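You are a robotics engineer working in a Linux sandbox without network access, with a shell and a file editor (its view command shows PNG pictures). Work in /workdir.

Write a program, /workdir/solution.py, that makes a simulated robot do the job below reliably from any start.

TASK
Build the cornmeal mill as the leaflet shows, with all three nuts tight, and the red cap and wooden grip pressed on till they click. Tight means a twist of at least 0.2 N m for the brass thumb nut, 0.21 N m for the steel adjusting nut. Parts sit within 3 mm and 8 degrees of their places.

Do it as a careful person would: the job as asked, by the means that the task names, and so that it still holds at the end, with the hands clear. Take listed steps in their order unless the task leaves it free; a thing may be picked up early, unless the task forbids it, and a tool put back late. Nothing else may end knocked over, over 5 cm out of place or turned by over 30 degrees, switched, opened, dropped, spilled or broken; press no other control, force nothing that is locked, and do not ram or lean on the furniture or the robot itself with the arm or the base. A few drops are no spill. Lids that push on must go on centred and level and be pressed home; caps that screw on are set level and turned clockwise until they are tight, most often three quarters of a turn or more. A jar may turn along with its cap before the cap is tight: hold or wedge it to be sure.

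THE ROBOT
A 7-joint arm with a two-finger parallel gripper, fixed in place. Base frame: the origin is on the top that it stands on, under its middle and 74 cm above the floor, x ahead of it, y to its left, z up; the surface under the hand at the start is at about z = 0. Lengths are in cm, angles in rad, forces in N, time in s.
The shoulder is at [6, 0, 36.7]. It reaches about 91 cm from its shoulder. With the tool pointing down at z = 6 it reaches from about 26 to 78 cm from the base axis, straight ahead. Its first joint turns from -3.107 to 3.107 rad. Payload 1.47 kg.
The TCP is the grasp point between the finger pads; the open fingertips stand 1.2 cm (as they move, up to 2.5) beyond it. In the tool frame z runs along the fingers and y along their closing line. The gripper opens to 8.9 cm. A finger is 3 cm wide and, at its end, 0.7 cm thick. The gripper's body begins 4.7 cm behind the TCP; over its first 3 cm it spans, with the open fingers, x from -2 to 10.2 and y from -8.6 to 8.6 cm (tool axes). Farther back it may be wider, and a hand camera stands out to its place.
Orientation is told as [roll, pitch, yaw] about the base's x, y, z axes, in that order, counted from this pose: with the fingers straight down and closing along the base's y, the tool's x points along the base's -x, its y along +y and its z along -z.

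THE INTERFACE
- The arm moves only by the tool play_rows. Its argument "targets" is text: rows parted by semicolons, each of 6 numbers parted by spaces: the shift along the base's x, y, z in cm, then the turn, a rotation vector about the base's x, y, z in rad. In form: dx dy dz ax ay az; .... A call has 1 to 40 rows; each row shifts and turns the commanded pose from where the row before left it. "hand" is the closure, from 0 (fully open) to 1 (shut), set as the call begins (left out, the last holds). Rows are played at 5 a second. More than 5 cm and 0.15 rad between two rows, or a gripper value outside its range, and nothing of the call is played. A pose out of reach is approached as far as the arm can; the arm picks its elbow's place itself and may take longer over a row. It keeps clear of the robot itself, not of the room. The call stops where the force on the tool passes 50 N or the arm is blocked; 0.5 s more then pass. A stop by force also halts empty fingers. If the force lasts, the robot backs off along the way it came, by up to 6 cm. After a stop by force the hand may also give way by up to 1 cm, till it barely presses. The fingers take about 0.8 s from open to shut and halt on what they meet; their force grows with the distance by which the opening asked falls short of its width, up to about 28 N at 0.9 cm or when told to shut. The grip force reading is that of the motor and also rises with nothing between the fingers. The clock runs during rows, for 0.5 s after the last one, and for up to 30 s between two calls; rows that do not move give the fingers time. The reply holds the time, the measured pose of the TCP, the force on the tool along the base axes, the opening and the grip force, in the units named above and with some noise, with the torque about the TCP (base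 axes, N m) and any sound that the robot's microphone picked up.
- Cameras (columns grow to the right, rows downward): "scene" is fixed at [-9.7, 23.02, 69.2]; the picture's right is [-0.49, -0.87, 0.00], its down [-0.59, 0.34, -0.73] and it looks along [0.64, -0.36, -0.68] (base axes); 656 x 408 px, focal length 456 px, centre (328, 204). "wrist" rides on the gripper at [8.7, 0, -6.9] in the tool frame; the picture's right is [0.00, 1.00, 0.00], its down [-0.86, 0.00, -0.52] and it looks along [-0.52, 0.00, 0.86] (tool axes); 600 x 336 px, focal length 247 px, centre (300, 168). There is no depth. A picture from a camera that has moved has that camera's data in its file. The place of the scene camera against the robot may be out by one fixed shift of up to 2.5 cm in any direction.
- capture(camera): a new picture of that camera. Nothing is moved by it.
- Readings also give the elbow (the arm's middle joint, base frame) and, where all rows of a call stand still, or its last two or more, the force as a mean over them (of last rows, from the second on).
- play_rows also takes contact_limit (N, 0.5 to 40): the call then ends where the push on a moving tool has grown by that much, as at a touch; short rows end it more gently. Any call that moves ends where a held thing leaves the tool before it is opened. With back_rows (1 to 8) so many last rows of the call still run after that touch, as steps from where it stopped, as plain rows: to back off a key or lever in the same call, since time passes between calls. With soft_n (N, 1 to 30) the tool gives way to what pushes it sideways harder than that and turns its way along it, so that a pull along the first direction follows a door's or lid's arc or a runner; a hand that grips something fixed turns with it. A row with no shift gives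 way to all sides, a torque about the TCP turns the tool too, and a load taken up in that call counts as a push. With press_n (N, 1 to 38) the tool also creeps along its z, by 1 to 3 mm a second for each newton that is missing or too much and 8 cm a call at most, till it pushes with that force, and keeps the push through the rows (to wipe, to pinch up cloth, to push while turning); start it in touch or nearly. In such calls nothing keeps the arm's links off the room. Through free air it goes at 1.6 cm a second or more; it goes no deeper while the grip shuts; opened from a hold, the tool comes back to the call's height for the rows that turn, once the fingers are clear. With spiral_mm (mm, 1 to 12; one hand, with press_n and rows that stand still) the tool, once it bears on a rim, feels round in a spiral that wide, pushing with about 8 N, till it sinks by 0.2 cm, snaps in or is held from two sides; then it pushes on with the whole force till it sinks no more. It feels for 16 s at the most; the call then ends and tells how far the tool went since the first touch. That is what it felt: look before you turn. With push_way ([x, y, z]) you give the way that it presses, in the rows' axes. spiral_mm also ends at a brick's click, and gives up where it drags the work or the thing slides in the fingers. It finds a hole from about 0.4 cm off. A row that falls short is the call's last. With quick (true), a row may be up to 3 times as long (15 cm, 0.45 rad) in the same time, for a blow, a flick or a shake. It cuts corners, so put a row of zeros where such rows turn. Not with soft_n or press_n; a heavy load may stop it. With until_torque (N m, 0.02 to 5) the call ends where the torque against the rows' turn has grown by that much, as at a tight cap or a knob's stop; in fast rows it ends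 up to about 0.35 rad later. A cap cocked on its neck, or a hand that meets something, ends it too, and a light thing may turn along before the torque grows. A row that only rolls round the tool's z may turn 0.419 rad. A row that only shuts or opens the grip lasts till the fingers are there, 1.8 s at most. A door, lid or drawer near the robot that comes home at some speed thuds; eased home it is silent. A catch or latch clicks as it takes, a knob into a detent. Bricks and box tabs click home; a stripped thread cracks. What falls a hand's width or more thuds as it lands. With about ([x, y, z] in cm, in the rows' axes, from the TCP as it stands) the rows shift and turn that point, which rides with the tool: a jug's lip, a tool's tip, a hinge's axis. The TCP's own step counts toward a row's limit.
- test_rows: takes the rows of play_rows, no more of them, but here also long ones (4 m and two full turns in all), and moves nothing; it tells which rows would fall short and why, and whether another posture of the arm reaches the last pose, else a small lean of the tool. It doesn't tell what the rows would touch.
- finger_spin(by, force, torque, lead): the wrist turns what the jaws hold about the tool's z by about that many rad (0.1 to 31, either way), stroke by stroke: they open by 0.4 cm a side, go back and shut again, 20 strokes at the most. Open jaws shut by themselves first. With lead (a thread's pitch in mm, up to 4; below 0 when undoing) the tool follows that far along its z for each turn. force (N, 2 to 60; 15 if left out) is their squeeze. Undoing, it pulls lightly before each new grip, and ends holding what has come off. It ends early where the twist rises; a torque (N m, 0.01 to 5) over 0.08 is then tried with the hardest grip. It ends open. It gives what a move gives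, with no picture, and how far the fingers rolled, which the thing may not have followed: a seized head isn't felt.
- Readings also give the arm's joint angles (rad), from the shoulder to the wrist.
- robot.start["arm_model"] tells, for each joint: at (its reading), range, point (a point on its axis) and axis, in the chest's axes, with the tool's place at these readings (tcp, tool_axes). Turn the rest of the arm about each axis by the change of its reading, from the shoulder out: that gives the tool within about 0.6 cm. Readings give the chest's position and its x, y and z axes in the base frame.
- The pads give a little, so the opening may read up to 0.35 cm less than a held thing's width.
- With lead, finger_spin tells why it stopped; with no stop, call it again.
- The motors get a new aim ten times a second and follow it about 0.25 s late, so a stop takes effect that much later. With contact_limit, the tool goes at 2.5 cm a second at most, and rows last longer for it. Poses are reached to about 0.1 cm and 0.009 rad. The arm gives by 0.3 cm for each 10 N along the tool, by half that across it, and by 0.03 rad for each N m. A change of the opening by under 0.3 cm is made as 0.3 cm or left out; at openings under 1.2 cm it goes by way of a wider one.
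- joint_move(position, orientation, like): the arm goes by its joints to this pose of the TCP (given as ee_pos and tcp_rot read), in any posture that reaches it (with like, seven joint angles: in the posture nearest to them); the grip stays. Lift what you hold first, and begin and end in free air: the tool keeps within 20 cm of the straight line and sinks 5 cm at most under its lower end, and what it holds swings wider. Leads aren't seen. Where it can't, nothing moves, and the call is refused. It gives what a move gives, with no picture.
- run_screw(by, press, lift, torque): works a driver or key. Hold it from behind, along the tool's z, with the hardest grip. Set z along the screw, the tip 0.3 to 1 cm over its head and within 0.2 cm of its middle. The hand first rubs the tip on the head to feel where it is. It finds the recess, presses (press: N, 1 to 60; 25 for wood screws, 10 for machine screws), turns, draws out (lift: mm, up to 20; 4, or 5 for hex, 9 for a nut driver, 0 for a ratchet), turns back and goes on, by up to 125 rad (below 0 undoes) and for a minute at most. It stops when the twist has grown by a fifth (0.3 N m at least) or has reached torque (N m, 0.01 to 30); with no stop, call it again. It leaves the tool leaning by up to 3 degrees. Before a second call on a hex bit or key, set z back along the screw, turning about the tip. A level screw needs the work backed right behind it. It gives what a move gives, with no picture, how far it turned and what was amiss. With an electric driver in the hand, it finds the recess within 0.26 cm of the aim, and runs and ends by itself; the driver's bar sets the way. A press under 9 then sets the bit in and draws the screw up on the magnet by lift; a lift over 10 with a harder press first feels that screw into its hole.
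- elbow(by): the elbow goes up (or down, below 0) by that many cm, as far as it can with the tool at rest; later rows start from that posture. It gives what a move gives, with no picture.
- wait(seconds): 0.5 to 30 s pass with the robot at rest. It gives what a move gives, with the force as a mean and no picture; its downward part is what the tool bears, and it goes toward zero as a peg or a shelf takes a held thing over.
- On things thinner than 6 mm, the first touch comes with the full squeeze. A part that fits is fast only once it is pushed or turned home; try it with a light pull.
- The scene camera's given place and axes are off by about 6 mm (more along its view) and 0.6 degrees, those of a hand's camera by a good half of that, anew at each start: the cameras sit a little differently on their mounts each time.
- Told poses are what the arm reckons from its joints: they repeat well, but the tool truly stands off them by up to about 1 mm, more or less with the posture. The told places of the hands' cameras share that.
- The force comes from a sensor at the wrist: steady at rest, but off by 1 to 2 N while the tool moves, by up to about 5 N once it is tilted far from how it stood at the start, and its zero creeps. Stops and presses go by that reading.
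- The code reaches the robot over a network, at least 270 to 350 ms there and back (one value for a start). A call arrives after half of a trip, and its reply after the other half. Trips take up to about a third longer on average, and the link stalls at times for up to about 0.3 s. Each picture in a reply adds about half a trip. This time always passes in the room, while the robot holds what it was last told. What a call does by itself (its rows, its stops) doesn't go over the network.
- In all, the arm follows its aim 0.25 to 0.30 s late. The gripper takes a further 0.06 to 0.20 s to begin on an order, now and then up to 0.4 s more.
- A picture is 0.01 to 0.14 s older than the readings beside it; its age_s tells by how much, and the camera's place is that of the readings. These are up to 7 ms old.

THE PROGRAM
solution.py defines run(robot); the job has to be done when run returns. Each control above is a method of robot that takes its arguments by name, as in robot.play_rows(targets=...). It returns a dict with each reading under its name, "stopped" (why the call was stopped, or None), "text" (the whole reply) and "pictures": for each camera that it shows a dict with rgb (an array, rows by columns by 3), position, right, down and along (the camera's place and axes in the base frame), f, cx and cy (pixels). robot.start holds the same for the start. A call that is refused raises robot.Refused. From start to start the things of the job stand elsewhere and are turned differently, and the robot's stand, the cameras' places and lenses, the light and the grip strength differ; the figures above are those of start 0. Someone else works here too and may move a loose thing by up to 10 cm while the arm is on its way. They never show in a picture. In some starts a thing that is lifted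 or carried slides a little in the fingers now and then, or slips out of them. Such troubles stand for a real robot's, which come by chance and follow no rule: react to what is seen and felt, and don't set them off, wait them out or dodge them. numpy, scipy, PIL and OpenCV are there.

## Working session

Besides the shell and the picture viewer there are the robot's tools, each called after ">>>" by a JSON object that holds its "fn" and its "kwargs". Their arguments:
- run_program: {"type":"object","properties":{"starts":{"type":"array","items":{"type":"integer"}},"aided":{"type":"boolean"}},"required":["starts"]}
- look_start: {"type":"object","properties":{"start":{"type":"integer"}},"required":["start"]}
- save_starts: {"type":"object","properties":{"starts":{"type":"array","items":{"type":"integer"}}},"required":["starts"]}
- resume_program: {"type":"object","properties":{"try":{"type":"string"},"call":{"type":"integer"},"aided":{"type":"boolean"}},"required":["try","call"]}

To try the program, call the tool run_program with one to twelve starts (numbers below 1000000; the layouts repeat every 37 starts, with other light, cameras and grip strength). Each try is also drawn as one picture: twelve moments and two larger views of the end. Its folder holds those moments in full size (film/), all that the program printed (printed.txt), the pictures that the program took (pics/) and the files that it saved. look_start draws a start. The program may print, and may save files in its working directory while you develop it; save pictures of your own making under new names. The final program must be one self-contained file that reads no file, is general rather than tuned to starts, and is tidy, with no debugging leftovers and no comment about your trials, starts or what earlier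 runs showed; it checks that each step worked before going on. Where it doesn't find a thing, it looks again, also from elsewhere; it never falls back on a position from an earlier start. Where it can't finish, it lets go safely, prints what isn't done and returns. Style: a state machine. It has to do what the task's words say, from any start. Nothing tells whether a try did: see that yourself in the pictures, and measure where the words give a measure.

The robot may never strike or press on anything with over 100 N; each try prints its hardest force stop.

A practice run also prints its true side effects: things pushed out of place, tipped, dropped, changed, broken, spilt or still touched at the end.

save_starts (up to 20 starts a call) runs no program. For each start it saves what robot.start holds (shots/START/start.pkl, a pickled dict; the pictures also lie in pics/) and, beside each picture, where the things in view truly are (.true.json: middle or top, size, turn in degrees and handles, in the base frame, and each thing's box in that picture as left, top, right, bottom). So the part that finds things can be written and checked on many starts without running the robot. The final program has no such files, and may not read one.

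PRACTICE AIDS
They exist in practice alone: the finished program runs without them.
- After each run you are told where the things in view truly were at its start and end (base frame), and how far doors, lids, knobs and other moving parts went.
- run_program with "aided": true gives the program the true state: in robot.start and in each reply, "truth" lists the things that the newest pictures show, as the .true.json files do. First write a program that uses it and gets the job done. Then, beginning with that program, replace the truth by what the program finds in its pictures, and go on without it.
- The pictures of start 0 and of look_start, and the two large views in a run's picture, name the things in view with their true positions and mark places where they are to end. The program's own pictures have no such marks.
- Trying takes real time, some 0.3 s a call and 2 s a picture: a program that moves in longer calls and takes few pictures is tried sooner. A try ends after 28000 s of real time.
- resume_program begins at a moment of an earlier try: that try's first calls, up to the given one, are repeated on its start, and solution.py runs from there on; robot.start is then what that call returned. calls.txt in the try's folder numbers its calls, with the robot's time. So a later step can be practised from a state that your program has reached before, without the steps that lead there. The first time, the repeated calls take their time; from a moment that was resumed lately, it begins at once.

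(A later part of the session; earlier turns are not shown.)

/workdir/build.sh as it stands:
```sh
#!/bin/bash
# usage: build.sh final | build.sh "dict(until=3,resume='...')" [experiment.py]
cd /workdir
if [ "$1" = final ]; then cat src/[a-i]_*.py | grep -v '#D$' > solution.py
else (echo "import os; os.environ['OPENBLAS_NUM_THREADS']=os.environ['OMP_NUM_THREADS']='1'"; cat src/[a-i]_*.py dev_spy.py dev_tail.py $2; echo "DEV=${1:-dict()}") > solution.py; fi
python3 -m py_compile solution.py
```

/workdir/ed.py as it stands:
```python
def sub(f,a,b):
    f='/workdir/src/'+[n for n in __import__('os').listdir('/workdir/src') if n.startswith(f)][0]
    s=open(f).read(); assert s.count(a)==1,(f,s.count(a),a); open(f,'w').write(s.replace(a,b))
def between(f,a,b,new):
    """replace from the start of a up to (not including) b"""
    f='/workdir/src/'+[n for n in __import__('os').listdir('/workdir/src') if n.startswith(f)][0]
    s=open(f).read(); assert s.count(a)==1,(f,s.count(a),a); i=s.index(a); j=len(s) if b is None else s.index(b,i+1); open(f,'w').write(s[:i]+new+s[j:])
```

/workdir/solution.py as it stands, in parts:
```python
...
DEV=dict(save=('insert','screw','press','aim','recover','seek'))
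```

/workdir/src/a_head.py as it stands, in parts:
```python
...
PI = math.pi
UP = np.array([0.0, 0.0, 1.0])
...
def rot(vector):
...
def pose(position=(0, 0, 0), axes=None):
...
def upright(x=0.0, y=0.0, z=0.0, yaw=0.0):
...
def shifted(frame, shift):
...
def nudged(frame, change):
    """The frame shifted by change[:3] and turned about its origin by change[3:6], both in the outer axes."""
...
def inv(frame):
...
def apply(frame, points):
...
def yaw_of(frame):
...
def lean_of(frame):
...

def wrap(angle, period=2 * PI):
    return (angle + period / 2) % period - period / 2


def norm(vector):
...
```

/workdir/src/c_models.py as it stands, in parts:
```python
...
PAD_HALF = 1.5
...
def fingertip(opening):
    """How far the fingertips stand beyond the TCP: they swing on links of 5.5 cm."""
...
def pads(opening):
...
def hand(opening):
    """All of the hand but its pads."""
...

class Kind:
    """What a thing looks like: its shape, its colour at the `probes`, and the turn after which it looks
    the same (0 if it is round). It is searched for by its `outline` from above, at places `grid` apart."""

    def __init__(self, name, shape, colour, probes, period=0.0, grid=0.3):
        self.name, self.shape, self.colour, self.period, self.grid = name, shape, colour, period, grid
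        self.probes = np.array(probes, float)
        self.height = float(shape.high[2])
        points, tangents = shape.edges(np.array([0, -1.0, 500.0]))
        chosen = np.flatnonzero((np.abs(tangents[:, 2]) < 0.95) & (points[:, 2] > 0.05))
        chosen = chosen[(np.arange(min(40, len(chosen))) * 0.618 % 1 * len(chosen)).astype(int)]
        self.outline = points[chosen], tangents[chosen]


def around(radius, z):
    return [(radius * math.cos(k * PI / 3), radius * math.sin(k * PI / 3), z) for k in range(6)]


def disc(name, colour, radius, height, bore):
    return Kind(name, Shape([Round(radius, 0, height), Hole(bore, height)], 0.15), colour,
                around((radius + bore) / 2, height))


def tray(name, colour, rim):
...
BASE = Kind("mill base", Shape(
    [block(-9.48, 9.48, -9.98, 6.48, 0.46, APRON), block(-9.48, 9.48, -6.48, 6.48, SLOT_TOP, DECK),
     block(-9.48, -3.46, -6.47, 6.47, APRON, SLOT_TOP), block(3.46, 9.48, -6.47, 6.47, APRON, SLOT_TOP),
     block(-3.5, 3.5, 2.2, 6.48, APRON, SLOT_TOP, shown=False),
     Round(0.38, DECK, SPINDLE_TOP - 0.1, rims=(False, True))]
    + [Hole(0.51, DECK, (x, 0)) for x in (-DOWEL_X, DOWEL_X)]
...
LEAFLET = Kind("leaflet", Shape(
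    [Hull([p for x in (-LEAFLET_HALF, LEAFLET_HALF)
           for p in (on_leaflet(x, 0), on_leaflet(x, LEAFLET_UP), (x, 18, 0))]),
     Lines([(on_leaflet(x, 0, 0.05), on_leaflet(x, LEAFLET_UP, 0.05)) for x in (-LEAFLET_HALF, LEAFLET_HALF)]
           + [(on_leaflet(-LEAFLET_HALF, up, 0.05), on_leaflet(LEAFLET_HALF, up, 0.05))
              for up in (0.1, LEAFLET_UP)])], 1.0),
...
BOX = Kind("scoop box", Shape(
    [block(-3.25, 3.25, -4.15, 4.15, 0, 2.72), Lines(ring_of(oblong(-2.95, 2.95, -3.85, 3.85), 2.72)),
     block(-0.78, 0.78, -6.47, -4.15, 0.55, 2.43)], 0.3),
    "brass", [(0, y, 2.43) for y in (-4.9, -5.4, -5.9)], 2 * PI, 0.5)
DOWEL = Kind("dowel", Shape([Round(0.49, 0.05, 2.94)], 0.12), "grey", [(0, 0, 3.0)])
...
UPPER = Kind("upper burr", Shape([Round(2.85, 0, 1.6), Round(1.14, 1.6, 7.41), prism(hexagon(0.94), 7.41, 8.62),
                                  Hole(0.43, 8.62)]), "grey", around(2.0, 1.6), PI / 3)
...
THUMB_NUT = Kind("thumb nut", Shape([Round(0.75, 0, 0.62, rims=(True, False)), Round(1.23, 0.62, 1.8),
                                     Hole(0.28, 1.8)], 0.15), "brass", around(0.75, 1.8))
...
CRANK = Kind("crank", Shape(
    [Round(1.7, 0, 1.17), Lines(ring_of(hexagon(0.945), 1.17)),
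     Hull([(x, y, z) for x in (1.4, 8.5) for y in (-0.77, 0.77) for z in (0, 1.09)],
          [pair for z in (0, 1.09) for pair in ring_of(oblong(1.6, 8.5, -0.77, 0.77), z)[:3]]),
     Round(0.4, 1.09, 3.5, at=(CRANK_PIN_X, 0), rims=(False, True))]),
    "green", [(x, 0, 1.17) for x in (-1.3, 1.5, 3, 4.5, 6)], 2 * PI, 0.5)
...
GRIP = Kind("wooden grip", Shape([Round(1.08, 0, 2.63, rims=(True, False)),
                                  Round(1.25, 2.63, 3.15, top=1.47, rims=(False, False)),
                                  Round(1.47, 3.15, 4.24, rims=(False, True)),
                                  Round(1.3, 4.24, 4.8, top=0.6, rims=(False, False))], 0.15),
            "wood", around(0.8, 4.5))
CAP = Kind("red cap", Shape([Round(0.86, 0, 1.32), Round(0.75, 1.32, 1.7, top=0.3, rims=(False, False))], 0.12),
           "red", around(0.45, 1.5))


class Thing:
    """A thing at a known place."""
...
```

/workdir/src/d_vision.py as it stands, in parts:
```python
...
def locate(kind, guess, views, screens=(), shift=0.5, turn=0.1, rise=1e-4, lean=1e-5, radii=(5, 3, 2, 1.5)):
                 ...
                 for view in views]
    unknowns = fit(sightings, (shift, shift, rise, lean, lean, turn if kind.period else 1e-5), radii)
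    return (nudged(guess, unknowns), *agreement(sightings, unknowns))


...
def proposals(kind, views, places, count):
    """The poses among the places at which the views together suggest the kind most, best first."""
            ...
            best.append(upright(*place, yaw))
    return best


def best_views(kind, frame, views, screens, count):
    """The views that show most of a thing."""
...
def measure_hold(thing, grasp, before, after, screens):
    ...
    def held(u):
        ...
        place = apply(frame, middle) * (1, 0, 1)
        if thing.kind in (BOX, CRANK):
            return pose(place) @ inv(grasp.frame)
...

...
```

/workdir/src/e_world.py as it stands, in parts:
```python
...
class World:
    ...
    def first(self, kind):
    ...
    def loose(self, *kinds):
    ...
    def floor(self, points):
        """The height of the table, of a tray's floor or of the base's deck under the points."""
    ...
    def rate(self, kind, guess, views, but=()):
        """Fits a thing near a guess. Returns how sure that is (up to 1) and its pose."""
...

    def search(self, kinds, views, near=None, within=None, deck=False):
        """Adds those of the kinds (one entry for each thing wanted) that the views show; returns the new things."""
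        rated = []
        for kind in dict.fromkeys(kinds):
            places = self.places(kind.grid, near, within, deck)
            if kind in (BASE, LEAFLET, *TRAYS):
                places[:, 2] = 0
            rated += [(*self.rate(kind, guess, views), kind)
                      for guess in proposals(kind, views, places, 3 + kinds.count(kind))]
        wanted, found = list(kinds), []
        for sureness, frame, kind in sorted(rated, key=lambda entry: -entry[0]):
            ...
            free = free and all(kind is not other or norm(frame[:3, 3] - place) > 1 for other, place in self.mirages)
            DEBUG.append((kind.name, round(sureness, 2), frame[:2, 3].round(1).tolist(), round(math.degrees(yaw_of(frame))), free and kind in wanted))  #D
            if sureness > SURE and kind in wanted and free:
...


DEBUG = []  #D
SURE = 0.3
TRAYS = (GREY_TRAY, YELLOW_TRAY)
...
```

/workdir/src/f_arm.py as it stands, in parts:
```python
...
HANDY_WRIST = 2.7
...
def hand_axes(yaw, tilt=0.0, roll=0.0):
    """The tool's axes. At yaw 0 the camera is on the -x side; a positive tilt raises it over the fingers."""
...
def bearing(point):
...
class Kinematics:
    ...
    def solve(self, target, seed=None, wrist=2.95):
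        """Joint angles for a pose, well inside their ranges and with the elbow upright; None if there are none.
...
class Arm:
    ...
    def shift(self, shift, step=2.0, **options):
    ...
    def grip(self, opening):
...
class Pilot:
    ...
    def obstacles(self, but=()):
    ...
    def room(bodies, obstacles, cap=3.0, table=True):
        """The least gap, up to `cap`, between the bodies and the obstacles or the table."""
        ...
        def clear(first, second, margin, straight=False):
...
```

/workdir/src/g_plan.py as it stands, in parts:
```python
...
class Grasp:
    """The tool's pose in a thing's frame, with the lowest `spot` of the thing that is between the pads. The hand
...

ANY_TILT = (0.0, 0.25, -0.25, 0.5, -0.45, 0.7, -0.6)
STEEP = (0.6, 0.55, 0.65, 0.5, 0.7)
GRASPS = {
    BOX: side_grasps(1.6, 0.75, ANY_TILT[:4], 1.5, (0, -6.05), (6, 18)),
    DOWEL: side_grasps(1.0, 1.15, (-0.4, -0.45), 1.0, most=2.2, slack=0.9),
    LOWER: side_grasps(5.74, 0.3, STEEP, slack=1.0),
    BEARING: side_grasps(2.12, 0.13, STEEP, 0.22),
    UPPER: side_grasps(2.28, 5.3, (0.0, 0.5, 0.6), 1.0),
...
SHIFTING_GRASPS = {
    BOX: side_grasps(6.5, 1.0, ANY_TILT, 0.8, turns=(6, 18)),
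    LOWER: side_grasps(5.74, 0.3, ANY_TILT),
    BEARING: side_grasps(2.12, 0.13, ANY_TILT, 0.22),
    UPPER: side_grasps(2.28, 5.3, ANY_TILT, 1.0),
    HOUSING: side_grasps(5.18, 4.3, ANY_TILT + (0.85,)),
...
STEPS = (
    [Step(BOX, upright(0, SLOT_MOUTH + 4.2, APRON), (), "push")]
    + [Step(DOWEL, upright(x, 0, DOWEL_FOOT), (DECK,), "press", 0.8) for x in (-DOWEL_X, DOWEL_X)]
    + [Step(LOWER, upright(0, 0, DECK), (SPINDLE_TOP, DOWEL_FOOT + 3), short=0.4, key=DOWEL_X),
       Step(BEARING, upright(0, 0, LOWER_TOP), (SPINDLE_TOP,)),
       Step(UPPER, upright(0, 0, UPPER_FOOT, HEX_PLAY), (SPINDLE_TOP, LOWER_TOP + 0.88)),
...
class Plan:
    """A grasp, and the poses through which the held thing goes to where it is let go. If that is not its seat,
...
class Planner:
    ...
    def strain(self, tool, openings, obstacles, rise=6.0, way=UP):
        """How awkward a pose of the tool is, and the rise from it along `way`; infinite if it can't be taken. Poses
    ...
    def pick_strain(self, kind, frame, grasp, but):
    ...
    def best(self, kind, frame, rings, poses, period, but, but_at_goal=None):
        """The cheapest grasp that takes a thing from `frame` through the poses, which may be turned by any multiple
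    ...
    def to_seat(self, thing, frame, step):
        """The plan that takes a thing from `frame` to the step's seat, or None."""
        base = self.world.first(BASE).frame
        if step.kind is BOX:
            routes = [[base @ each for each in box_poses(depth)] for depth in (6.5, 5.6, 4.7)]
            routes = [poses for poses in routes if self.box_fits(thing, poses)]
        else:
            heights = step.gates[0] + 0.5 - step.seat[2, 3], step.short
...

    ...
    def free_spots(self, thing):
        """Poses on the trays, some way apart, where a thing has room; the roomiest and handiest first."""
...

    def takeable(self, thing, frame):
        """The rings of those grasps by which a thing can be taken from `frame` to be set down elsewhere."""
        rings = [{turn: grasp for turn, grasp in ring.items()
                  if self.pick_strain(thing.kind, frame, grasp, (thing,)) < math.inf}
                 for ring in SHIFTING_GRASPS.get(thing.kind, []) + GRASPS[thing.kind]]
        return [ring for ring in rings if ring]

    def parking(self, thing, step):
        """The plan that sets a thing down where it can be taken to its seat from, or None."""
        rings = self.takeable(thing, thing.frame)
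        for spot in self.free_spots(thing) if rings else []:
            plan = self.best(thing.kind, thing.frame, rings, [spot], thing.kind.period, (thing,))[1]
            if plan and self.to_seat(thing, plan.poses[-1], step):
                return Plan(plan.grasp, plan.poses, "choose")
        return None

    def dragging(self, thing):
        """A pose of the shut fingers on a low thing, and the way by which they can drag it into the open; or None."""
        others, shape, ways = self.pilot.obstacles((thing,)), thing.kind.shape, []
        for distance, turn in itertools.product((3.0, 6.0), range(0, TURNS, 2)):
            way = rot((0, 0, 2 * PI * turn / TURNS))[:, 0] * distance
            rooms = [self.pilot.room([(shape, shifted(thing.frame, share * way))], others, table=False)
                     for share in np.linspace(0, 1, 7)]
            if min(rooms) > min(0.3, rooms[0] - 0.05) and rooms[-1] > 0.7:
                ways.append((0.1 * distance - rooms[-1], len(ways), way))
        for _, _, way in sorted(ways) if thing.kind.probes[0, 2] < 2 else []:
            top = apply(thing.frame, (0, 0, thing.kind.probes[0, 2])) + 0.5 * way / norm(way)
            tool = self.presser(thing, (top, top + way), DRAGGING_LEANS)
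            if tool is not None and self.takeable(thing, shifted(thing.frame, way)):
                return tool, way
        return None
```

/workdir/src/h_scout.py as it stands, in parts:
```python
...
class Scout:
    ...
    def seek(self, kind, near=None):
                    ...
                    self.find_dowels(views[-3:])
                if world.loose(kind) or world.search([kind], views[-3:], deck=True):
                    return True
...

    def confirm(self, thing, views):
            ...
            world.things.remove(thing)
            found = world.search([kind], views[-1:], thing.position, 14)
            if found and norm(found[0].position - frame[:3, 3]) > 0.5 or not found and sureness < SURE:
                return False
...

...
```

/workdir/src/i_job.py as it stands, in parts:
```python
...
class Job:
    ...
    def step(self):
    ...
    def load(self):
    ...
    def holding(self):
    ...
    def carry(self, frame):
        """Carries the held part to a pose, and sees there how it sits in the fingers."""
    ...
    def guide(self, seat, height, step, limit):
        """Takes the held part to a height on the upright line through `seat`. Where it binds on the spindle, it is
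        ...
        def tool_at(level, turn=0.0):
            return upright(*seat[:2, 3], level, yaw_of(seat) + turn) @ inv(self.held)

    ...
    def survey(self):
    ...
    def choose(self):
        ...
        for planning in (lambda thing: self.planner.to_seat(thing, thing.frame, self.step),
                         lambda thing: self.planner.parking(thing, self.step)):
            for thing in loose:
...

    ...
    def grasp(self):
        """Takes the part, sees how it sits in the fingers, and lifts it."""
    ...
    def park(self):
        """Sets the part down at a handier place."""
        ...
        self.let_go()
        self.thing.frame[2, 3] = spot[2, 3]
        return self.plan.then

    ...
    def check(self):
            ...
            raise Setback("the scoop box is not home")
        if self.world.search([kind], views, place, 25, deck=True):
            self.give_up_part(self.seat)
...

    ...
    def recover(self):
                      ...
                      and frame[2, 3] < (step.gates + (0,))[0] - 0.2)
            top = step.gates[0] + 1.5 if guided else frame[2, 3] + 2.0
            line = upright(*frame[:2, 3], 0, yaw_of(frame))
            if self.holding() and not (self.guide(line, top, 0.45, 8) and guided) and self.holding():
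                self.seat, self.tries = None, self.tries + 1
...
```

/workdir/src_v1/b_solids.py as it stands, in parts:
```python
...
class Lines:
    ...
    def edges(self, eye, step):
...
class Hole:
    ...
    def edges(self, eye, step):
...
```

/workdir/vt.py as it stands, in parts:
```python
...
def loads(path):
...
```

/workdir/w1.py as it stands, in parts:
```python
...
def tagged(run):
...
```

```bash
cd /workdir && python3 e1.py && cp -r src src_046 && cat > e1.py <<'EOF'
exec(open('ed.py').read())
sub('a_','''def wrap(angle''','''def is_lying(frame):
    return lean_of(frame) > 1


def wrap(angle''')
between('c_','class Kind:','def around','''class Kind:
    """What a thing looks like: its shape, its colour at the `probes`, and the turn after which it looks the same
    (0 if it is round). It is searched for at places `grid` apart, by its `outline` from above in the pose `rest`."""

    def __init__(self, name, shape, colour, probes, period=0.0, grid=0.3, rest=np.eye(4)):
        self.name, self.shape, self.colour, self.period, self.grid, self.rest = name, shape, colour, period, grid, rest
        self.probes = apply(rest, probes)
        self.height = float(shape.high[2])
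        points, tangents = shape.edges(apply(inv(rest), (0, -1.0, 500.0)))
        points, tangents = apply(rest, points), tangents @ rest[:3, :3].T
        chosen = np.flatnonzero((np.abs(tangents[:, 2]) < 0.95) & (points[:, 2] > 0.05))
        chosen = chosen[(np.arange(min(40, len(chosen))) * 0.618 % 1 * len(chosen)).astype(int)]
        self.outline = points[chosen], tangents[chosen]

    def on_its_side(self, slope):
        """The same thing as it lies with its top end along x, which rises by `slope`."""
        rest = pose(axes=rot((0, PI / 2 - slope, 0))) @ pose((0, 0, -self.height / 2))
        rest[2, 3] -= apply(rest, self.shape.skin)[:, 2].min()
        probes = [(0, 0, share * self.height) for share in (0.2, 0.4, 0.6, 0.8)]
        return Kind(self.name, self.shape, self.colour, probes, 2 * PI, max(0.3, self.height / 16), rest)


''')
sub('c_','''           "red", around(0.45, 1.5))
''','''           "red", around(0.45, 1.5))
FALLEN = {kind: kind.on_its_side(slope)
          for kind, slope in ((DOWEL, 0.0), (UPPER, -0.27), (THUMB_NUT, 0.0), (GRIP, 0.12), (CAP, 0.0))}
''')
sub('d_','turn if kind.period else 1e-5), radii)','turn if kind.period or is_lying(guess) else 1e-5), radii)')
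sub('d_','''    return best


def best_views''','''    return [frame @ kind.rest for frame in best]


def best_views''')
sub('d_','if thing.kind in (BOX, CRANK):','if thing.kind in (BOX, CRANK) or is_lying(thing.frame):')
sub('e_','''    def search(self, kinds, views, near=None, within=None, deck=False):
        """Adds those of the kinds (one entry for each thing wanted) that the views show; returns the new things."""
        rated = []
        for kind in dict.fromkeys(kinds):
            places = self.places(kind.grid, near, within, deck)
            if kind in (BASE, LEAFLET, *TRAYS):
                places[:, 2] = 0
            rated += [(*self.rate(kind, guess, views), kind)
                      for guess in proposals(kind, views, places, 3 + kinds.count(kind))]
''','''    def search(self, kinds, views, near=None, within=None, fallen=False):
        """Adds those of the kinds (one entry for each thing wanted) that the views show; returns the new things.
        What may have `fallen` is also looked for on its side and on the base's deck."""
        rated = []
        for kind in dict.fromkeys(kinds):
            for look in [kind, FALLEN[kind]] if fallen and kind in FALLEN else [kind]:
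                places = self.places(look.grid, near, within, fallen)
                if kind in (BASE, LEAFLET, *TRAYS):
                    places[:, 2] = 0
                rated += [(*self.rate(kind, guess, views), kind)
                          for guess in proposals(look, views, places, 3 + kinds.count(kind))]
''')
sub('e_',"round(math.degrees(yaw_of(frame))), free","round(math.degrees(yaw_of(frame))), is_lying(frame), free")
sub('h_','views[-3:], deck=True)','views[-3:], fallen=True)')
sub('h_','''            found = world.search([kind], views[-1:], thing.position, 14)
            if found and norm(found[0].position - frame[:3, 3]) > 0.5 or not found and sureness < SURE:''','''            found = world.search([kind], views[-1:], thing.position, 14, fallen=True)
            if found and norm(found[0].position - frame[:3, 3]) > 0.5 or not found and sureness < SURE:''')
sub('i_','place, 25, deck=True)','place, 25, fallen=True)')
sub('g_','''ANY_TILT = (''','''def lying_grasps(kind, frame, tilts):
    """Grasps across a thing that lies on its side, with the hand leaning over its top end by each of the tilts."""
    width, height = WAISTS[kind]
    spot, heading, rings = height * UP, math.atan2(frame[1, 2], frame[0, 2]), []
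    for rank, tilt in enumerate(tilts):
        axes = hand_axes(heading + PI * (tilt < 0), tilt)
        touch = (-math.copysign(PAD_HALF, tilt) * (abs(tilt) > 0.1), 0, fingertip(width))
        tool = inv(frame) @ pose(apply(frame, spot) - min(0.6, width / 2 - 0.12) * UP - axes @ touch, axes)
        drop = max(0.0, 0.15 - apply(tool, pads(width).skin)[:, 2].min())
        rings.append({0: Grasp(tool, spot, width, 0.2 * rank + drop, -tool[:3, 2])})
    return rings


# the width of each thing that can fall over, at the height where it is then taken
WAISTS = {DOWEL: (1.0, 2.2), UPPER: (2.28, 4.5), THUMB_NUT: (2.42, 1.35), GRIP: (2.94, 3.7), CAP: (1.74, 1.05)}
RIGHTING_TILTS = (0.9, 1.0, 1.1, 0.8, -0.6)
ANY_TILT = (''')
sub('g_','''        base = self.world.first(BASE).frame
        if step.kind is BOX:
''','''        base = self.world.first(BASE).frame
        if is_lying(frame):
            return None
        if step.kind is BOX:
''')
between('g_','    def takeable','    def dragging','''    def takeable(self, thing, frame):
        """The rings of those grasps by which a thing can be taken from `frame` to be stood elsewhere."""
        kind = thing.kind
        rings = (lying_grasps(kind, frame, RIGHTING_TILTS) if is_lying(frame)
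                 else SHIFTING_GRASPS.get(kind, []) + GRASPS[kind])
        rings = [{turn: grasp for turn, grasp in ring.items() if self.pick_strain(kind, frame, grasp, (thing,)) < math.inf}
                 for ring in rings]
        return [ring for ring in rings if ring]

    def parking(self, thing, step):
        """The plan that stands a thing where it can be taken to its seat from, or None."""
        rings = self.takeable(thing, thing.frame)
        for spot in self.free_spots(thing) if rings else []:
            plan = self.best(thing.kind, thing.frame, rings, [spot], thing.kind.period, (thing,))[1]
            if plan and self.to_seat(thing, plan.poses[-1], step):
                return Plan(plan.grasp, plan.poses, "choose")
        return None

    def relaying(self, thing):
        """The plan that lays a fallen thing down where it can be stood up from, or None."""
        kind, others = thing.kind, self.pilot.obstacles((thing,))
        for spot in self.free_spots(thing) if is_lying(thing.frame) else []:
            frame = upright(*spot[:3, 3], bearing(spot[:3, 3]) + PI) @ FALLEN[kind].rest
            if self.pilot.room([(kind.shape, frame)], others, table=False) > 0.7 and self.takeable(thing, frame):
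                rings = lying_grasps(kind, thing.frame, (0.0, 0.4, -0.4, -0.01))
                plan = self.best(kind, thing.frame, rings, [frame], 2 * PI, (thing,))[1]
                if plan:
                    return Plan(plan.grasp, plan.poses, "choose")
        return None

''')
sub('g_','for _, _, way in sorted(ways) if thing.kind.probes[0, 2] < 2 else []:','for _, _, way in sorted(ways) if thing.kind.height < 2 and not is_lying(thing.frame) else []:')
sub('i_','''                         lambda thing: self.planner.parking(thing, self.step)):''','''                         lambda thing: self.planner.parking(thing, self.step), self.planner.relaying):''')
sub('i_','''            return upright(*seat[:2, 3], level, yaw_of(seat) + turn) @ inv(self.held)''','''            return nudged(seat, (0, 0, level - seat[2, 3], 0, 0, turn)) @ inv(self.held)''')
sub('i_','''        self.thing.frame[2, 3] = spot[2, 3]
''','''        self.thing.frame = spot
''')
sub('i_','''            top = step.gates[0] + 1.5 if guided else frame[2, 3] + 2.0
            line = upright(*frame[:2, 3], 0, yaw_of(frame))
            if self.holding() and not (self.guide(line, top, 0.45, 8) and guided) and self.holding():''','''            top = step.gates[0] + 1.5 if guided else frame[2, 3] + 2.0
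            if self.holding() and not (self.guide(frame, top, 0.45, 8) and guided) and self.holding():''')
EOF
python3 e1.py && grep -n "probes\[0, 2\]" src/*.py; ls runs/045_start9/st_* | tail -8; ls runs/042_start5/st_* | tail -5; python3 - <<'EOF'
import pickle
for r in ('045_start9','042_start5'):
    D=pickle.load(open(f'/workdir/runs/{r}/survey.pkl','rb')); now=D['now']; now=list(now.values()) if isinstance(now,dict) else now
    print([t for t in now if 'grip' in t['name']]); print([(i,t['n'],t['state']) for i,t in enumerate(D['tags'])][-22:])
EOF
```

```text
src/g_plan.py:320:            top = apply(thing.frame, (0, 0, thing.kind.probes[0, 2])) + 0.5 * way / norm(way)
runs/045_start9/st_946.pkl
runs/045_start9/st_954.pkl
runs/045_start9/st_955.pkl
runs/045_start9/st_975.pkl
runs/045_start9/st_981.pkl
runs/045_start9/st_994.pkl
runs/045_start9/st_995.pkl
runs/045_start9/st_999.pkl
runs/042_start5/st_970.pkl
runs/042_start5/st_976.pkl
runs/042_start5/st_984.pkl
runs/042_start5/st_991.pkl
runs/042_start5/st_998.pkl
[{'name': 'wooden crank grip', 'centre': [80.8, 31.3, 1.8], 'size': [3.0, 3.0, 4.8], 'yaw': -119.0, 'tilt': 83, 'foot_top_z': [0.0, 3.6]}]
[(97, 943, 'insert'), (98, 960, 'seek'), (99, 965, 'seek'), (100, 970, 'seek'), (101, 975, 'seek'), (102, 981, 'approach'), (103, 985, 'approach'), (104, 988, 'approach'), (105, 993, 'grasp'), (106, 999, 'approach'), (107, 1003, 'approach'), (108, 1006, 'approach'), (109, 1011, 'grasp'), (110, 1017, 'approach'), (111, 1020, 'approach'), (112, 1025, 'grasp'), (113, 1031, 'seek'), (114, 1036, 'seek'), (115, 1042, 'approach'), (116, 1046, 'seek'), (117, 1051, 'seek'), (118, 1057, 'approach')]
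[{'name': 'wooden crank grip', 'centre': [55.9, 40.1, 7.7], 'size': [3.0, 3.0, 4.8], 'yaw': -14.0, 'tilt': 87, 'foot_top_z': [5.7, 9.7]}]
[(43, 1021, 'seek'), (44, 1025, 'seek'), (45, 1028, 'seek'), (46, 1033, 'seek'), (47, 1038, 'seek'), (48, 1041, 'seek'), (49, 1045, 'seek'), (50, 1048, 'seek'), (51, 1051, 'seek'), (52, 1054, 'seek'), (53, 1057, 'seek'), (54, 1060, 'seek'), (55, 1064, 'seek'), (56, 1069, 'approach'), (57, 1073, 'seek'), (58, 1076, 'seek'), (59, 1080, 'seek'), (60, 1083, 'seek'), (61, 1089, 'approach'), (62, 1094, 'seek'), (63, 1097, 'seek'), (64, 1104, 'approach')]
```

```bash
cd /workdir && cat > e1.py <<'EOF'
exec(open('ed.py').read())
sub('g_','if thing.kind.height < 2 and not is_lying','if thing.kind.probes[0, 2] < 2 and not is_lying')
EOF
python3 e1.py; cat > z1.py <<'EOF'
exec(open('w1.py').read())
for run,st,idx in (('045_start9','st_955',([98,99],[98,99,100],[99,100,101])),('042_start5','st_894',([2,3],[2,3,4],[3,4,5]))):
    VT=tagged(run)
    if run=='042_start5':
        k=[i for i,(v,t) in enumerate(VT) if t['state']=='seek'][0]; idx=([k,k+1],[k,k+1,k+2])
    for ids in idx:
        S,W,K,P=loads(run+'/'+st); W.things=[t for t in W.things if t.kind is not GRIP]; DEBUG.clear(); t0=time.time()
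        f=W.search([GRIP],[VT[i][0] for i in ids],fallen=True)
        print(run,ids,round(time.time()-t0,1),[d[1:] for d in DEBUG[:4]])
    if f:
        t0=time.time(); th=f[0]; print(th.frame)
        pl=P.parking(th,STEPS[13]); print('park',pl and (pl.grasp.cost,pl.poses[0][:3,3]),round(time.time()-t0,1))
        pl=P.relaying(th); print('relay',pl and (pl.grasp.cost,pl.poses[0][:3,3]),round(time.time()-t0,1))
EOF
export OMP_NUM_THREADS=1 OPENBLAS_NUM_THREADS=1; python3 z1.py
```

```text
045_start9 [98, 99] 1.5 [(0.81, [77.0, 33.1], 14, True, True), (0.29, [20.9, 44.5], 0, False, False), (0.27, [80.3, 33.5], -163, True, False), (0.19, [59.2, 33.3], 0, False, False)]
045_start9 [98, 99, 100] 1.8 [(0.81, [77.0, 33.1], 14, True, True), (0.32, [41.8, 26.4], 0, False, False), (0.27, [80.3, 33.5], -163, True, False), (0.09, [23.9, 42.8], 89, True, False)]
045_start9 [99, 100, 101] 1.6 [(0.81, [77.0, 33.1], 14, True, True), (0.42, [75.7, 32.7], 14, True, False), (0.36, [78.3, 32.9], 0, False, False), (0.28, [73.2, 61.7], 0, False, False)]
[[ 0.116 -0.239  0.964 76.973]
 [ 0.029  0.971  0.238 33.058]
 [-0.993 -0.     0.12   1.46 ]
 [ 0.     0.     0.     1.   ]]
park None 0.1
relay None 3.9
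042_start5 [16, 17] 1.8 [(0.53, [55.3, 37.9], 75, True, True), (0.31, [20.3, 45.7], 0, False, False), (0.24, [57.4, 41.9], 0, False, False), (0.2, [22.7, 43.2], 90, True, False)]
042_start5 [16, 17, 18] 2.5 [(0.58, [55.3, 37.9], 75, True, True), (0.28, [71.1, 50.1], -3, True, False), (0.2, [22.7, 43.2], 90, True, False), (0.15, [57.4, 41.8], 0, False, False)]
[[ 0.032 -0.964  0.262 55.263]
 [ 0.115  0.264  0.957 37.947]
 [-0.993 -0.     0.12   7.24 ]
 [ 0.     0.     0.     1.   ]]
park None 0.0
relay None 3.5
```

```bash
cd /workdir && cat > z2.py <<'EOF'
exec(open('w1.py').read())
for run,st,ids in (('045_start9','st_955',[98,99]),('042_start5','st_894',[16,17,18])):
    VT=tagged(run); S,W,K,P=loads(run+'/'+st); W.things=[t for t in W.things if t.kind is not GRIP]
    th=W.search([GRIP],[VT[i][0] for i in ids],fallen=True)[0]
    for tl in (0,.4,-.4,-.01,.9,-.6):
        g=lying_grasps(GRIP,th.frame,(tl,))[0][0]; tool=th.frame@g.frame; j=K.solve(tool,wrist=HANDY_WRIST)
        print(tl,tool[:3,3],j is not None,P.pick_strain(GRIP,th.frame,g,(th,)),[(t.kind.name,round(P.pilot.room([(hand(g.loose),tool),(pads(g.loose),tool)],[(t.kind.shape,t.frame)],table=False),2)) for t in W.things if P.pilot.room([(hand(g.loose),tool),(pads(g.loose),tool)],[(t.kind.shape,t.frame)],table=False)<1])
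    for spot in P.free_spots(th)[:4]:
        F=upright(*spot[:3,3],bearing(spot[:3,3])+PI)@FALLEN[GRIP].rest
        print(spot[:3,3],[round(P.pick_strain(GRIP,F,r[0],(th,)),1) for r in lying_grasps(GRIP,F,RIGHTING_TILTS+(0,.4,-.4,-.01))],[round(r[0].cost,2) for r in lying_grasps(GRIP,F,RIGHTING_TILTS)])
EOF
export OMP_NUM_THREADS=1 OPENBLAS_NUM_THREADS=1; python3 z2.py
```

```text
0 [80.54  33.937  3.773] False inf [('wooden grip', 0.6)]
0.4 [80.132 33.836  4.163] False inf [('wooden grip', 0.57)]
-0.4 [80.132 33.836  4.163] False inf [('wooden grip', 0.57)]
-0.01 [80.564 33.943  3.773] False inf [('wooden grip', 0.61)]
0.9 [81.513 34.177  4.014] False inf [('wooden grip', 0.32)]
-0.6 [80.692 33.974  4.189] False inf [('wooden grip', 0.6)]
[28.315 37.969  0.4  ] [np.float64(2.6), np.float64(2.8), inf, np.float64(2.4), np.float64(2.4), np.float64(1.0), np.float64(1.7), np.float64(2.0), np.float64(1.3)] [0.0, 0.2, 0.4, 0.6, 0.8]
[28.31  41.969  0.4  ] [np.float64(2.5), np.float64(2.7), inf, np.float64(2.3), np.float64(2.3), 0.9, np.float64(1.6), np.float64(1.9), np.float64(1.3)] [0.0, 0.2, 0.4, 0.6, 0.8]
[24.315 37.963  0.4  ] [np.float64(2.7), inf, inf, np.float64(2.5), np.float64(2.5), np.float64(1.0), np.float64(1.7), np.float64(2.1), np.float64(1.3)] [0.0, 0.2, 0.4, 0.6, 0.8]
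[28.32  33.969  0.4  ] [np.float64(2.7), inf, inf, np.float64(2.6), np.float64(2.5), np.float64(1.0), np.float64(1.8), np.float64(2.1), np.float64(1.3)] [0.0, 0.2, 0.4, 0.6, 0.8]
0 [56.234 41.489  9.553] True inf [('hopper', 0.13), ('crank', 0.88), ('wooden grip', 0.6)]
0.4 [56.123 41.085  9.943] False inf [('mill base', 0.78), ('thumb nut', 0.98), ('crank', 0.87), ('wooden grip', 0.57)]
-0.4 [56.123 41.085  9.943] False inf [('mill base', 0.78), ('thumb nut', 0.98), ('wooden grip', 0.57)]
-0.01 [56.241 41.513  9.553] True inf [('hopper', 0.2), ('crank', -1.21), ('wooden grip', 0.61)]
0.9 [56.499 42.456  9.794] False inf [('mill base', 0.71), ('wooden grip', 0.32)]
-0.6 [56.276 41.641  9.969] False inf [('mill base', 0.86), ('leaflet', 0.92), ('wooden grip', 0.6)]
[28.251 39.969  0.4  ] [np.float64(2.6), np.float64(2.7), inf, np.float64(2.4), np.float64(2.4), np.float64(0.9), np.float64(1.6), np.float64(2.0), np.float64(1.3)] [0.0, 0.2, 0.4, 0.6, 0.8]
[28.252 35.969  0.4  ] [np.float64(2.7), inf, inf, np.float64(2.5), np.float64(2.5), np.float64(1.0), np.float64(1.7), np.float64(2.1), np.float64(1.3)] [0.0, 0.2, 0.4, 0.6, 0.8]
[28.25  43.969  0.4  ] [np.float64(2.5), np.float64(2.6), np.float64(2.8), np.float64(2.3), np.float64(2.2), 0.9, np.float64(1.6), np.float64(1.9), np.float64(1.3)] [0.0, 0.2, 0.4, 0.6, 0.8]
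[24.252 35.968  0.4  ] [inf, inf, inf, np.float64(2.4), np.float64(2.5), np.float64(1.0), np.float64(1.8), np.float64(2.1), np.float64(1.3)] [0.0, 0.2, 0.4, 0.6, 0.8]
```

```bash
cd /workdir && cat > e1.py <<'EOF'
exec(open('ed.py').read())
sub('g_','''def lying_grasps(kind, frame, tilts):
    """Grasps across a thing that lies on its side, with the hand leaning over its top end by each of the tilts."""
    width, height = WAISTS[kind]
    spot, heading, rings = height * UP, math.atan2(frame[1, 2], frame[0, 2]), []
    for rank, tilt in enumerate(tilts):
        axes = hand_axes(heading + PI * (tilt < 0), tilt)
''','''def lying_grasps(kind, frame, leans):
    """Grasps across a thing that lies on its side, the best first. Each of the `leans` is the hand's yaw against the
    thing's top end, and its tilt."""
    width, height = WAISTS[kind]
    spot, heading, rings = height * UP, math.atan2(frame[1, 2], frame[0, 2]), []
    for rank, (yaw, tilt) in enumerate(leans):
        axes = hand_axes(heading + yaw, tilt)
''')
sub('g_','RIGHTING_TILTS = (0.9, 1.0, 1.1, 0.8, -0.6)\n','''RIGHTING_LEANS = ((0, 0.9), (0, 1.0), (0, 1.1), (0, 0.8), (PI, -0.6))
RELAYING_LEANS = [(yaw, tilt) for tilt in (0.0, 0.3, -0.3, 0.6) for yaw in (0, PI)]
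''')
sub('g_','frame, RIGHTING_TILTS)','frame, RIGHTING_LEANS)')
sub('g_','thing.frame, (0.0, 0.4, -0.4, -0.01))','thing.frame, RELAYING_LEANS)')
sub('g_','''        drop = max(0.0, 0.15 - apply(tool, pads(width).skin)[:, 2].min())
''','''        drop = max(0.0, 0.15 - apply(tool, pads(width).skin)[:, 2].min()) if leans is RIGHTING_LEANS else 0.0
''')
EOF
python3 e1.py; cat > z3.py <<'EOF'
exec(open('w1.py').read())
rng=np.random.default_rng(int(sys.argv[1]))
for run,st in (('046_start11',None),('046_start13',None)):
  sts=sorted(int(f.split('st_')[1][:-4]) for f in glob.glob(f'runs/{run}/st_*.pkl'))
  for kind,done in ((DOWEL,1),(UPPER,5),(THUMB_NUT,7),(GRIP,13),(CAP,14)):
    n=[n for n in sts if pickle.load(open(f'runs/{run}/st_{n}.pkl','rb'))['done']==done][0]; out=[]
    for k in range(5):
        S,W,K,P=loads(f'{run}/st_{n}'); th=W.loose(kind)[0]
        while True:
            p=th.position+np.r_[rng.normal(size=2)*4,0]; p[2]=W.floor(p[None])[0]
            F=upright(*p,rng.uniform(-PI,PI))@FALLEN[kind].rest
            if P.pilot.room([(kind.shape,F)],P.pilot.obstacles((th,)),table=False)>0.1: break
        th.frame=F; t0=time.time(); res=''
        pl=P.parking(th,STEPS[done])
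        if not pl:
            pl=P.relaying(th)
            if pl: th.frame=pl.poses[0]; res='relay+'; pl=P.parking(th,STEPS[done])
        out.append(res+(f'park{pl.grasp.cost:.1f}' if pl else 'NONE')+f'({time.time()-t0:.0f}s)')
    print(run,kind.name,*out)
EOF
export OMP_NUM_THREADS=1 OPENBLAS_NUM_THREADS=1; python3 z1.py | grep -E "^(park|relay)" & timeout 550 python3 z3.py 0; wait
```

```text
park None 0.0
relay None 3.6
park None 0.1
relay (0.4, array([29.41, 42.05,  1.46])) 0.7
046_start11 dowel park1.2(1s) park1.2(2s) relay+park0.0(2s) NONE(3s) park0.2(2s)
046_start11 upper burr NONE(1s) relay+park0.2(2s) park0.4(2s) park0.2(2s) park0.0(2s)
046_start11 thumb nut NONE(4s) park2.1(1s) park0.7(1s) park2.1(1s) park0.6(1s)
046_start11 wooden grip relay+park0.0(2s) relay+park0.0(2s) relay+park0.0(2s) relay+park0.0(2s) relay+park0.0(2s)
046_start11 red cap relay+park0.9(4s) park0.9(2s) relay+park0.9(3s) relay+park0.9(3s) park0.9(3s)
046_start13 dowel NONE(2s) relay+park0.0(2s) relay+park0.0(2s) NONE(2s) relay+park0.0(2s)
046_start13 upper burr relay+park0.0(2s) relay+park0.0(2s) park0.0(2s) park0.0(2s) relay+park0.0(2s)
046_start13 thumb nut park0.6(1s) park0.7(1s) relay+park0.7(1s) park0.6(1s) NONE(4s)
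046_start13 wooden grip relay+park0.0(2s) park0.8(2s) park0.0(1s) park0.0(1s) relay+park0.0(2s)
046_start13 red cap relay+NONE(38s) park1.0(3s) park0.9(3s) relay+NONE(24s) relay+NONE(25s)
```

```bash
cd /workdir && cat > x2.py <<'EOF'
def go(job,state,halt):
    DEV['halt']=halt
    try: job.run(state)
    except Done: return True
def experiment(job):
    go(job,'survey',('choose',))
    for done in (1,5,7,13,14):
        job.done=done; job.setbacks=0; job.origin=job.seat=job.held=None
        print('######## TEST',job.name)
        if not go(job,'choose',('aim',)): continue
        for spot in job.planner.free_spots(job.thing):
            F=shifted(spot,4.5*UP); tool=F@inv(job.held); s=1 if tool[2,0]<0.2 else -1
            T=[nudged(F,np.r_[0,0,0,tool[:3,1]*a])@inv(job.held) for a in (.8,-.8)]
            T=sorted((t for t in T if job.planner.strain(t,(4,),job.pilot.obstacles((job.thing,)),1)<9),key=lambda t:t[2,2])
            if T and job.planner.strain(tool,(4,),job.pilot.obstacles((job.thing,)),1)<9: break
        job.carry(F); job.arm.line(T[0]); job.arm.grip(8); job.arm.rest(2); job.arm.shift(4*UP); job.arm.grip(0)
        print('######## DROPPED')
        if not go(job,'recover',('aim',)): continue
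        print('######## RETAKEN',job.name,job.origin[:3,3],lean_of(job.origin))
        job.plan=Plan(job.plan.grasp,[job.origin],'choose'); job.park(); job.arm.shift(6*UP)
EOF
./build.sh "dict(save=('recover','seek','park'))" x2.py
```

```text
(no output)
```

>>> {"fn": "run_program", "kwargs": {"starts": [11,13], "aided": true}}

```text
start 11: the program ran to its end; ended at 868 s after 458 calls; force stops 0; side effects: none; picture: runs/047_start11/film.png
truly, at the start (base frame, cm): cornmeal mill base middle [49.7, 30.2, 10.3], turned 14.0 degrees; meal scoop box middle [30.8, 26.6, 1.8], turned 0.0 degrees; steel dowel middle [16.0, 45.5, 2.2], turned 0.0 degrees; steel dowel middle [21.0, 45.5, 2.2], turned 0.0 degrees; lower grinding burr middle [16.5, 37.5, 1.3], turned 0.0 degrees; bronze bearing middle [24.0, 37.5, 0.9], turned 0.0 degrees; upper grinding burr middle [31.2, 43.0, 4.7], turned 0.0 degrees; green burr housing middle [74.5, 44.0, 3.3], turned 0.0 degrees; cream hopper middle [82.2, 33.5, 2.5], turned 0.0 degrees; green crank middle [74.5, 8.5, 1.8], turned -30.0 degrees; black spacer middle [16.0, 23.0, 0.9], turned 0.0 degrees; brass thumb nut middle [16.0, 30.0, 1.3], turned 0.0 degrees; brass thumb nut middle [23.0, 30.0, 1.3], turned 0.0 degrees; steel adjusting nut middle [25.9, 6.7, 0.7], turned 23.0 degrees; red spindle cap middle [68.0, 26.5, 1.3], turned 0.0 degrees; wooden crank grip middle [69.0, 34.0, 2.8], turned 0.0 degrees
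truly, at the end (base frame, cm): cornmeal mill base middle [49.7, 30.2, 10.3], turned 14.0 degrees; meal scoop box middle [30.8, 26.6, 1.8], turned 0.0 degrees; steel dowel middle [30.0, 34.6, 1.9], turned 11.0 degrees; steel dowel middle [21.0, 45.6, 2.2], turned 0.0 degrees; lower grinding burr middle [16.5, 37.5, 1.3], turned 0.0 degrees; bronze bearing middle [23.9, 37.3, 0.9], turned -2.0 degrees; upper grinding burr middle [29.0, 43.6, 4.7], turned -2.0 degrees; green burr housing middle [74.5, 44.0, 3.3], turned 0.0 degrees; cream hopper middle [82.2, 33.5, 2.5], turned 0.0 degrees; green crank middle [74.5, 8.5, 1.8], turned -30.0 degrees; black spacer middle [16.0, 23.0, 0.9], turned 0.0 degrees; brass thumb nut middle [16.0, 29.9, 1.3], turned 0.0 degrees; brass thumb nut middle [21.7, 28.1, 1.3], turned 2.0 degrees; steel adjusting nut middle [25.9, 6.7, 0.7], turned 23.0 degrees; red spindle cap middle [26.1, 37.7, 1.3], turned -1.0 degrees; wooden crank grip middle [33.1, 42.1, 1.8], turned -65.0 degrees

start 13: the program ran to its end; ended at 751 s after 407 calls; force stops 0; side effects: none; picture: runs/047_start13/film.png
truly, at the start (base frame, cm): cornmeal mill base middle [49.0, -8.1, 10.3], turned 27.0 degrees; meal scoop box middle [32.9, 3.8, 1.8], turned -35.0 degrees; steel dowel middle [31.5, 27.7, 2.2], turned -35.0 degrees; steel dowel middle [35.6, 24.9, 2.2], turned -35.0 degrees; lower grinding burr middle [27.3, 20.9, 1.3], turned -35.0 degrees; bronze bearing middle [33.5, 16.6, 0.9], turned -35.0 degrees; upper grinding burr middle [42.5, 17.0, 4.7], turned -35.0 degrees; green burr housing middle [76.7, -14.5, 3.3], turned -45.0 degrees; cream hopper middle [74.7, -27.4, 2.5], turned -45.0 degrees; green crank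 middle [55.5, -35.6, 1.8], turned 179.0 degrees; black spacer middle [18.7, 9.2, 0.9], turned -35.0 degrees; brass thumb nut middle [22.6, 15.0, 1.3], turned -35.0 degrees; brass thumb nut middle [28.4, 11.0, 1.3], turned -35.0 degrees; steel adjusting nut middle [24.4, 5.2, 1.1], turned -35.0 degrees; red spindle cap middle [59.8, -22.3, 1.3], turned -45.0 degrees; wooden crank grip middle [65.8, -17.7, 2.8], turned -45.0 degrees
truly, at the end (base frame, cm): cornmeal mill base middle [49.0, -8.1, 10.3], turned 27.0 degrees; meal scoop box middle [32.0, 3.3, 1.8], turned -32.0 degrees; steel dowel middle [64.5, -30.6, 0.9], turned -76.0 degrees; lower grinding burr middle [26.2, 20.0, 1.3], turned -34.0 degrees; bronze bearing middle [32.3, 15.9, 0.9], turned -32.0 degrees; upper grinding burr middle [38.4, 17.3, 4.7], turned -50.0 degrees; green burr housing middle [76.7, -14.5, 3.3], turned -45.0 degrees; cream hopper middle [74.7, -27.4, 2.5], turned -45.0 degrees; green crank middle [55.5, -35.6, 1.8], turned 179.0 degrees; black spacer middle [17.7, 8.3, 0.9], turned -34.0 degrees; brass thumb nut middle [62.7, -29.3, 1.3], turned -98.0 degrees; steel adjusting nut middle [23.5, 4.5, 1.1], turned -33.0 degrees; red spindle cap middle [65.0, -22.6, 1.3], turned -46.0 degrees; pale yellow enamel tray middle [70.7, -22.6, 0.6], turned -45.0 degrees; mill leaflet middle [70.8, 14.0, 13.3], turned -45.0 degrees
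```

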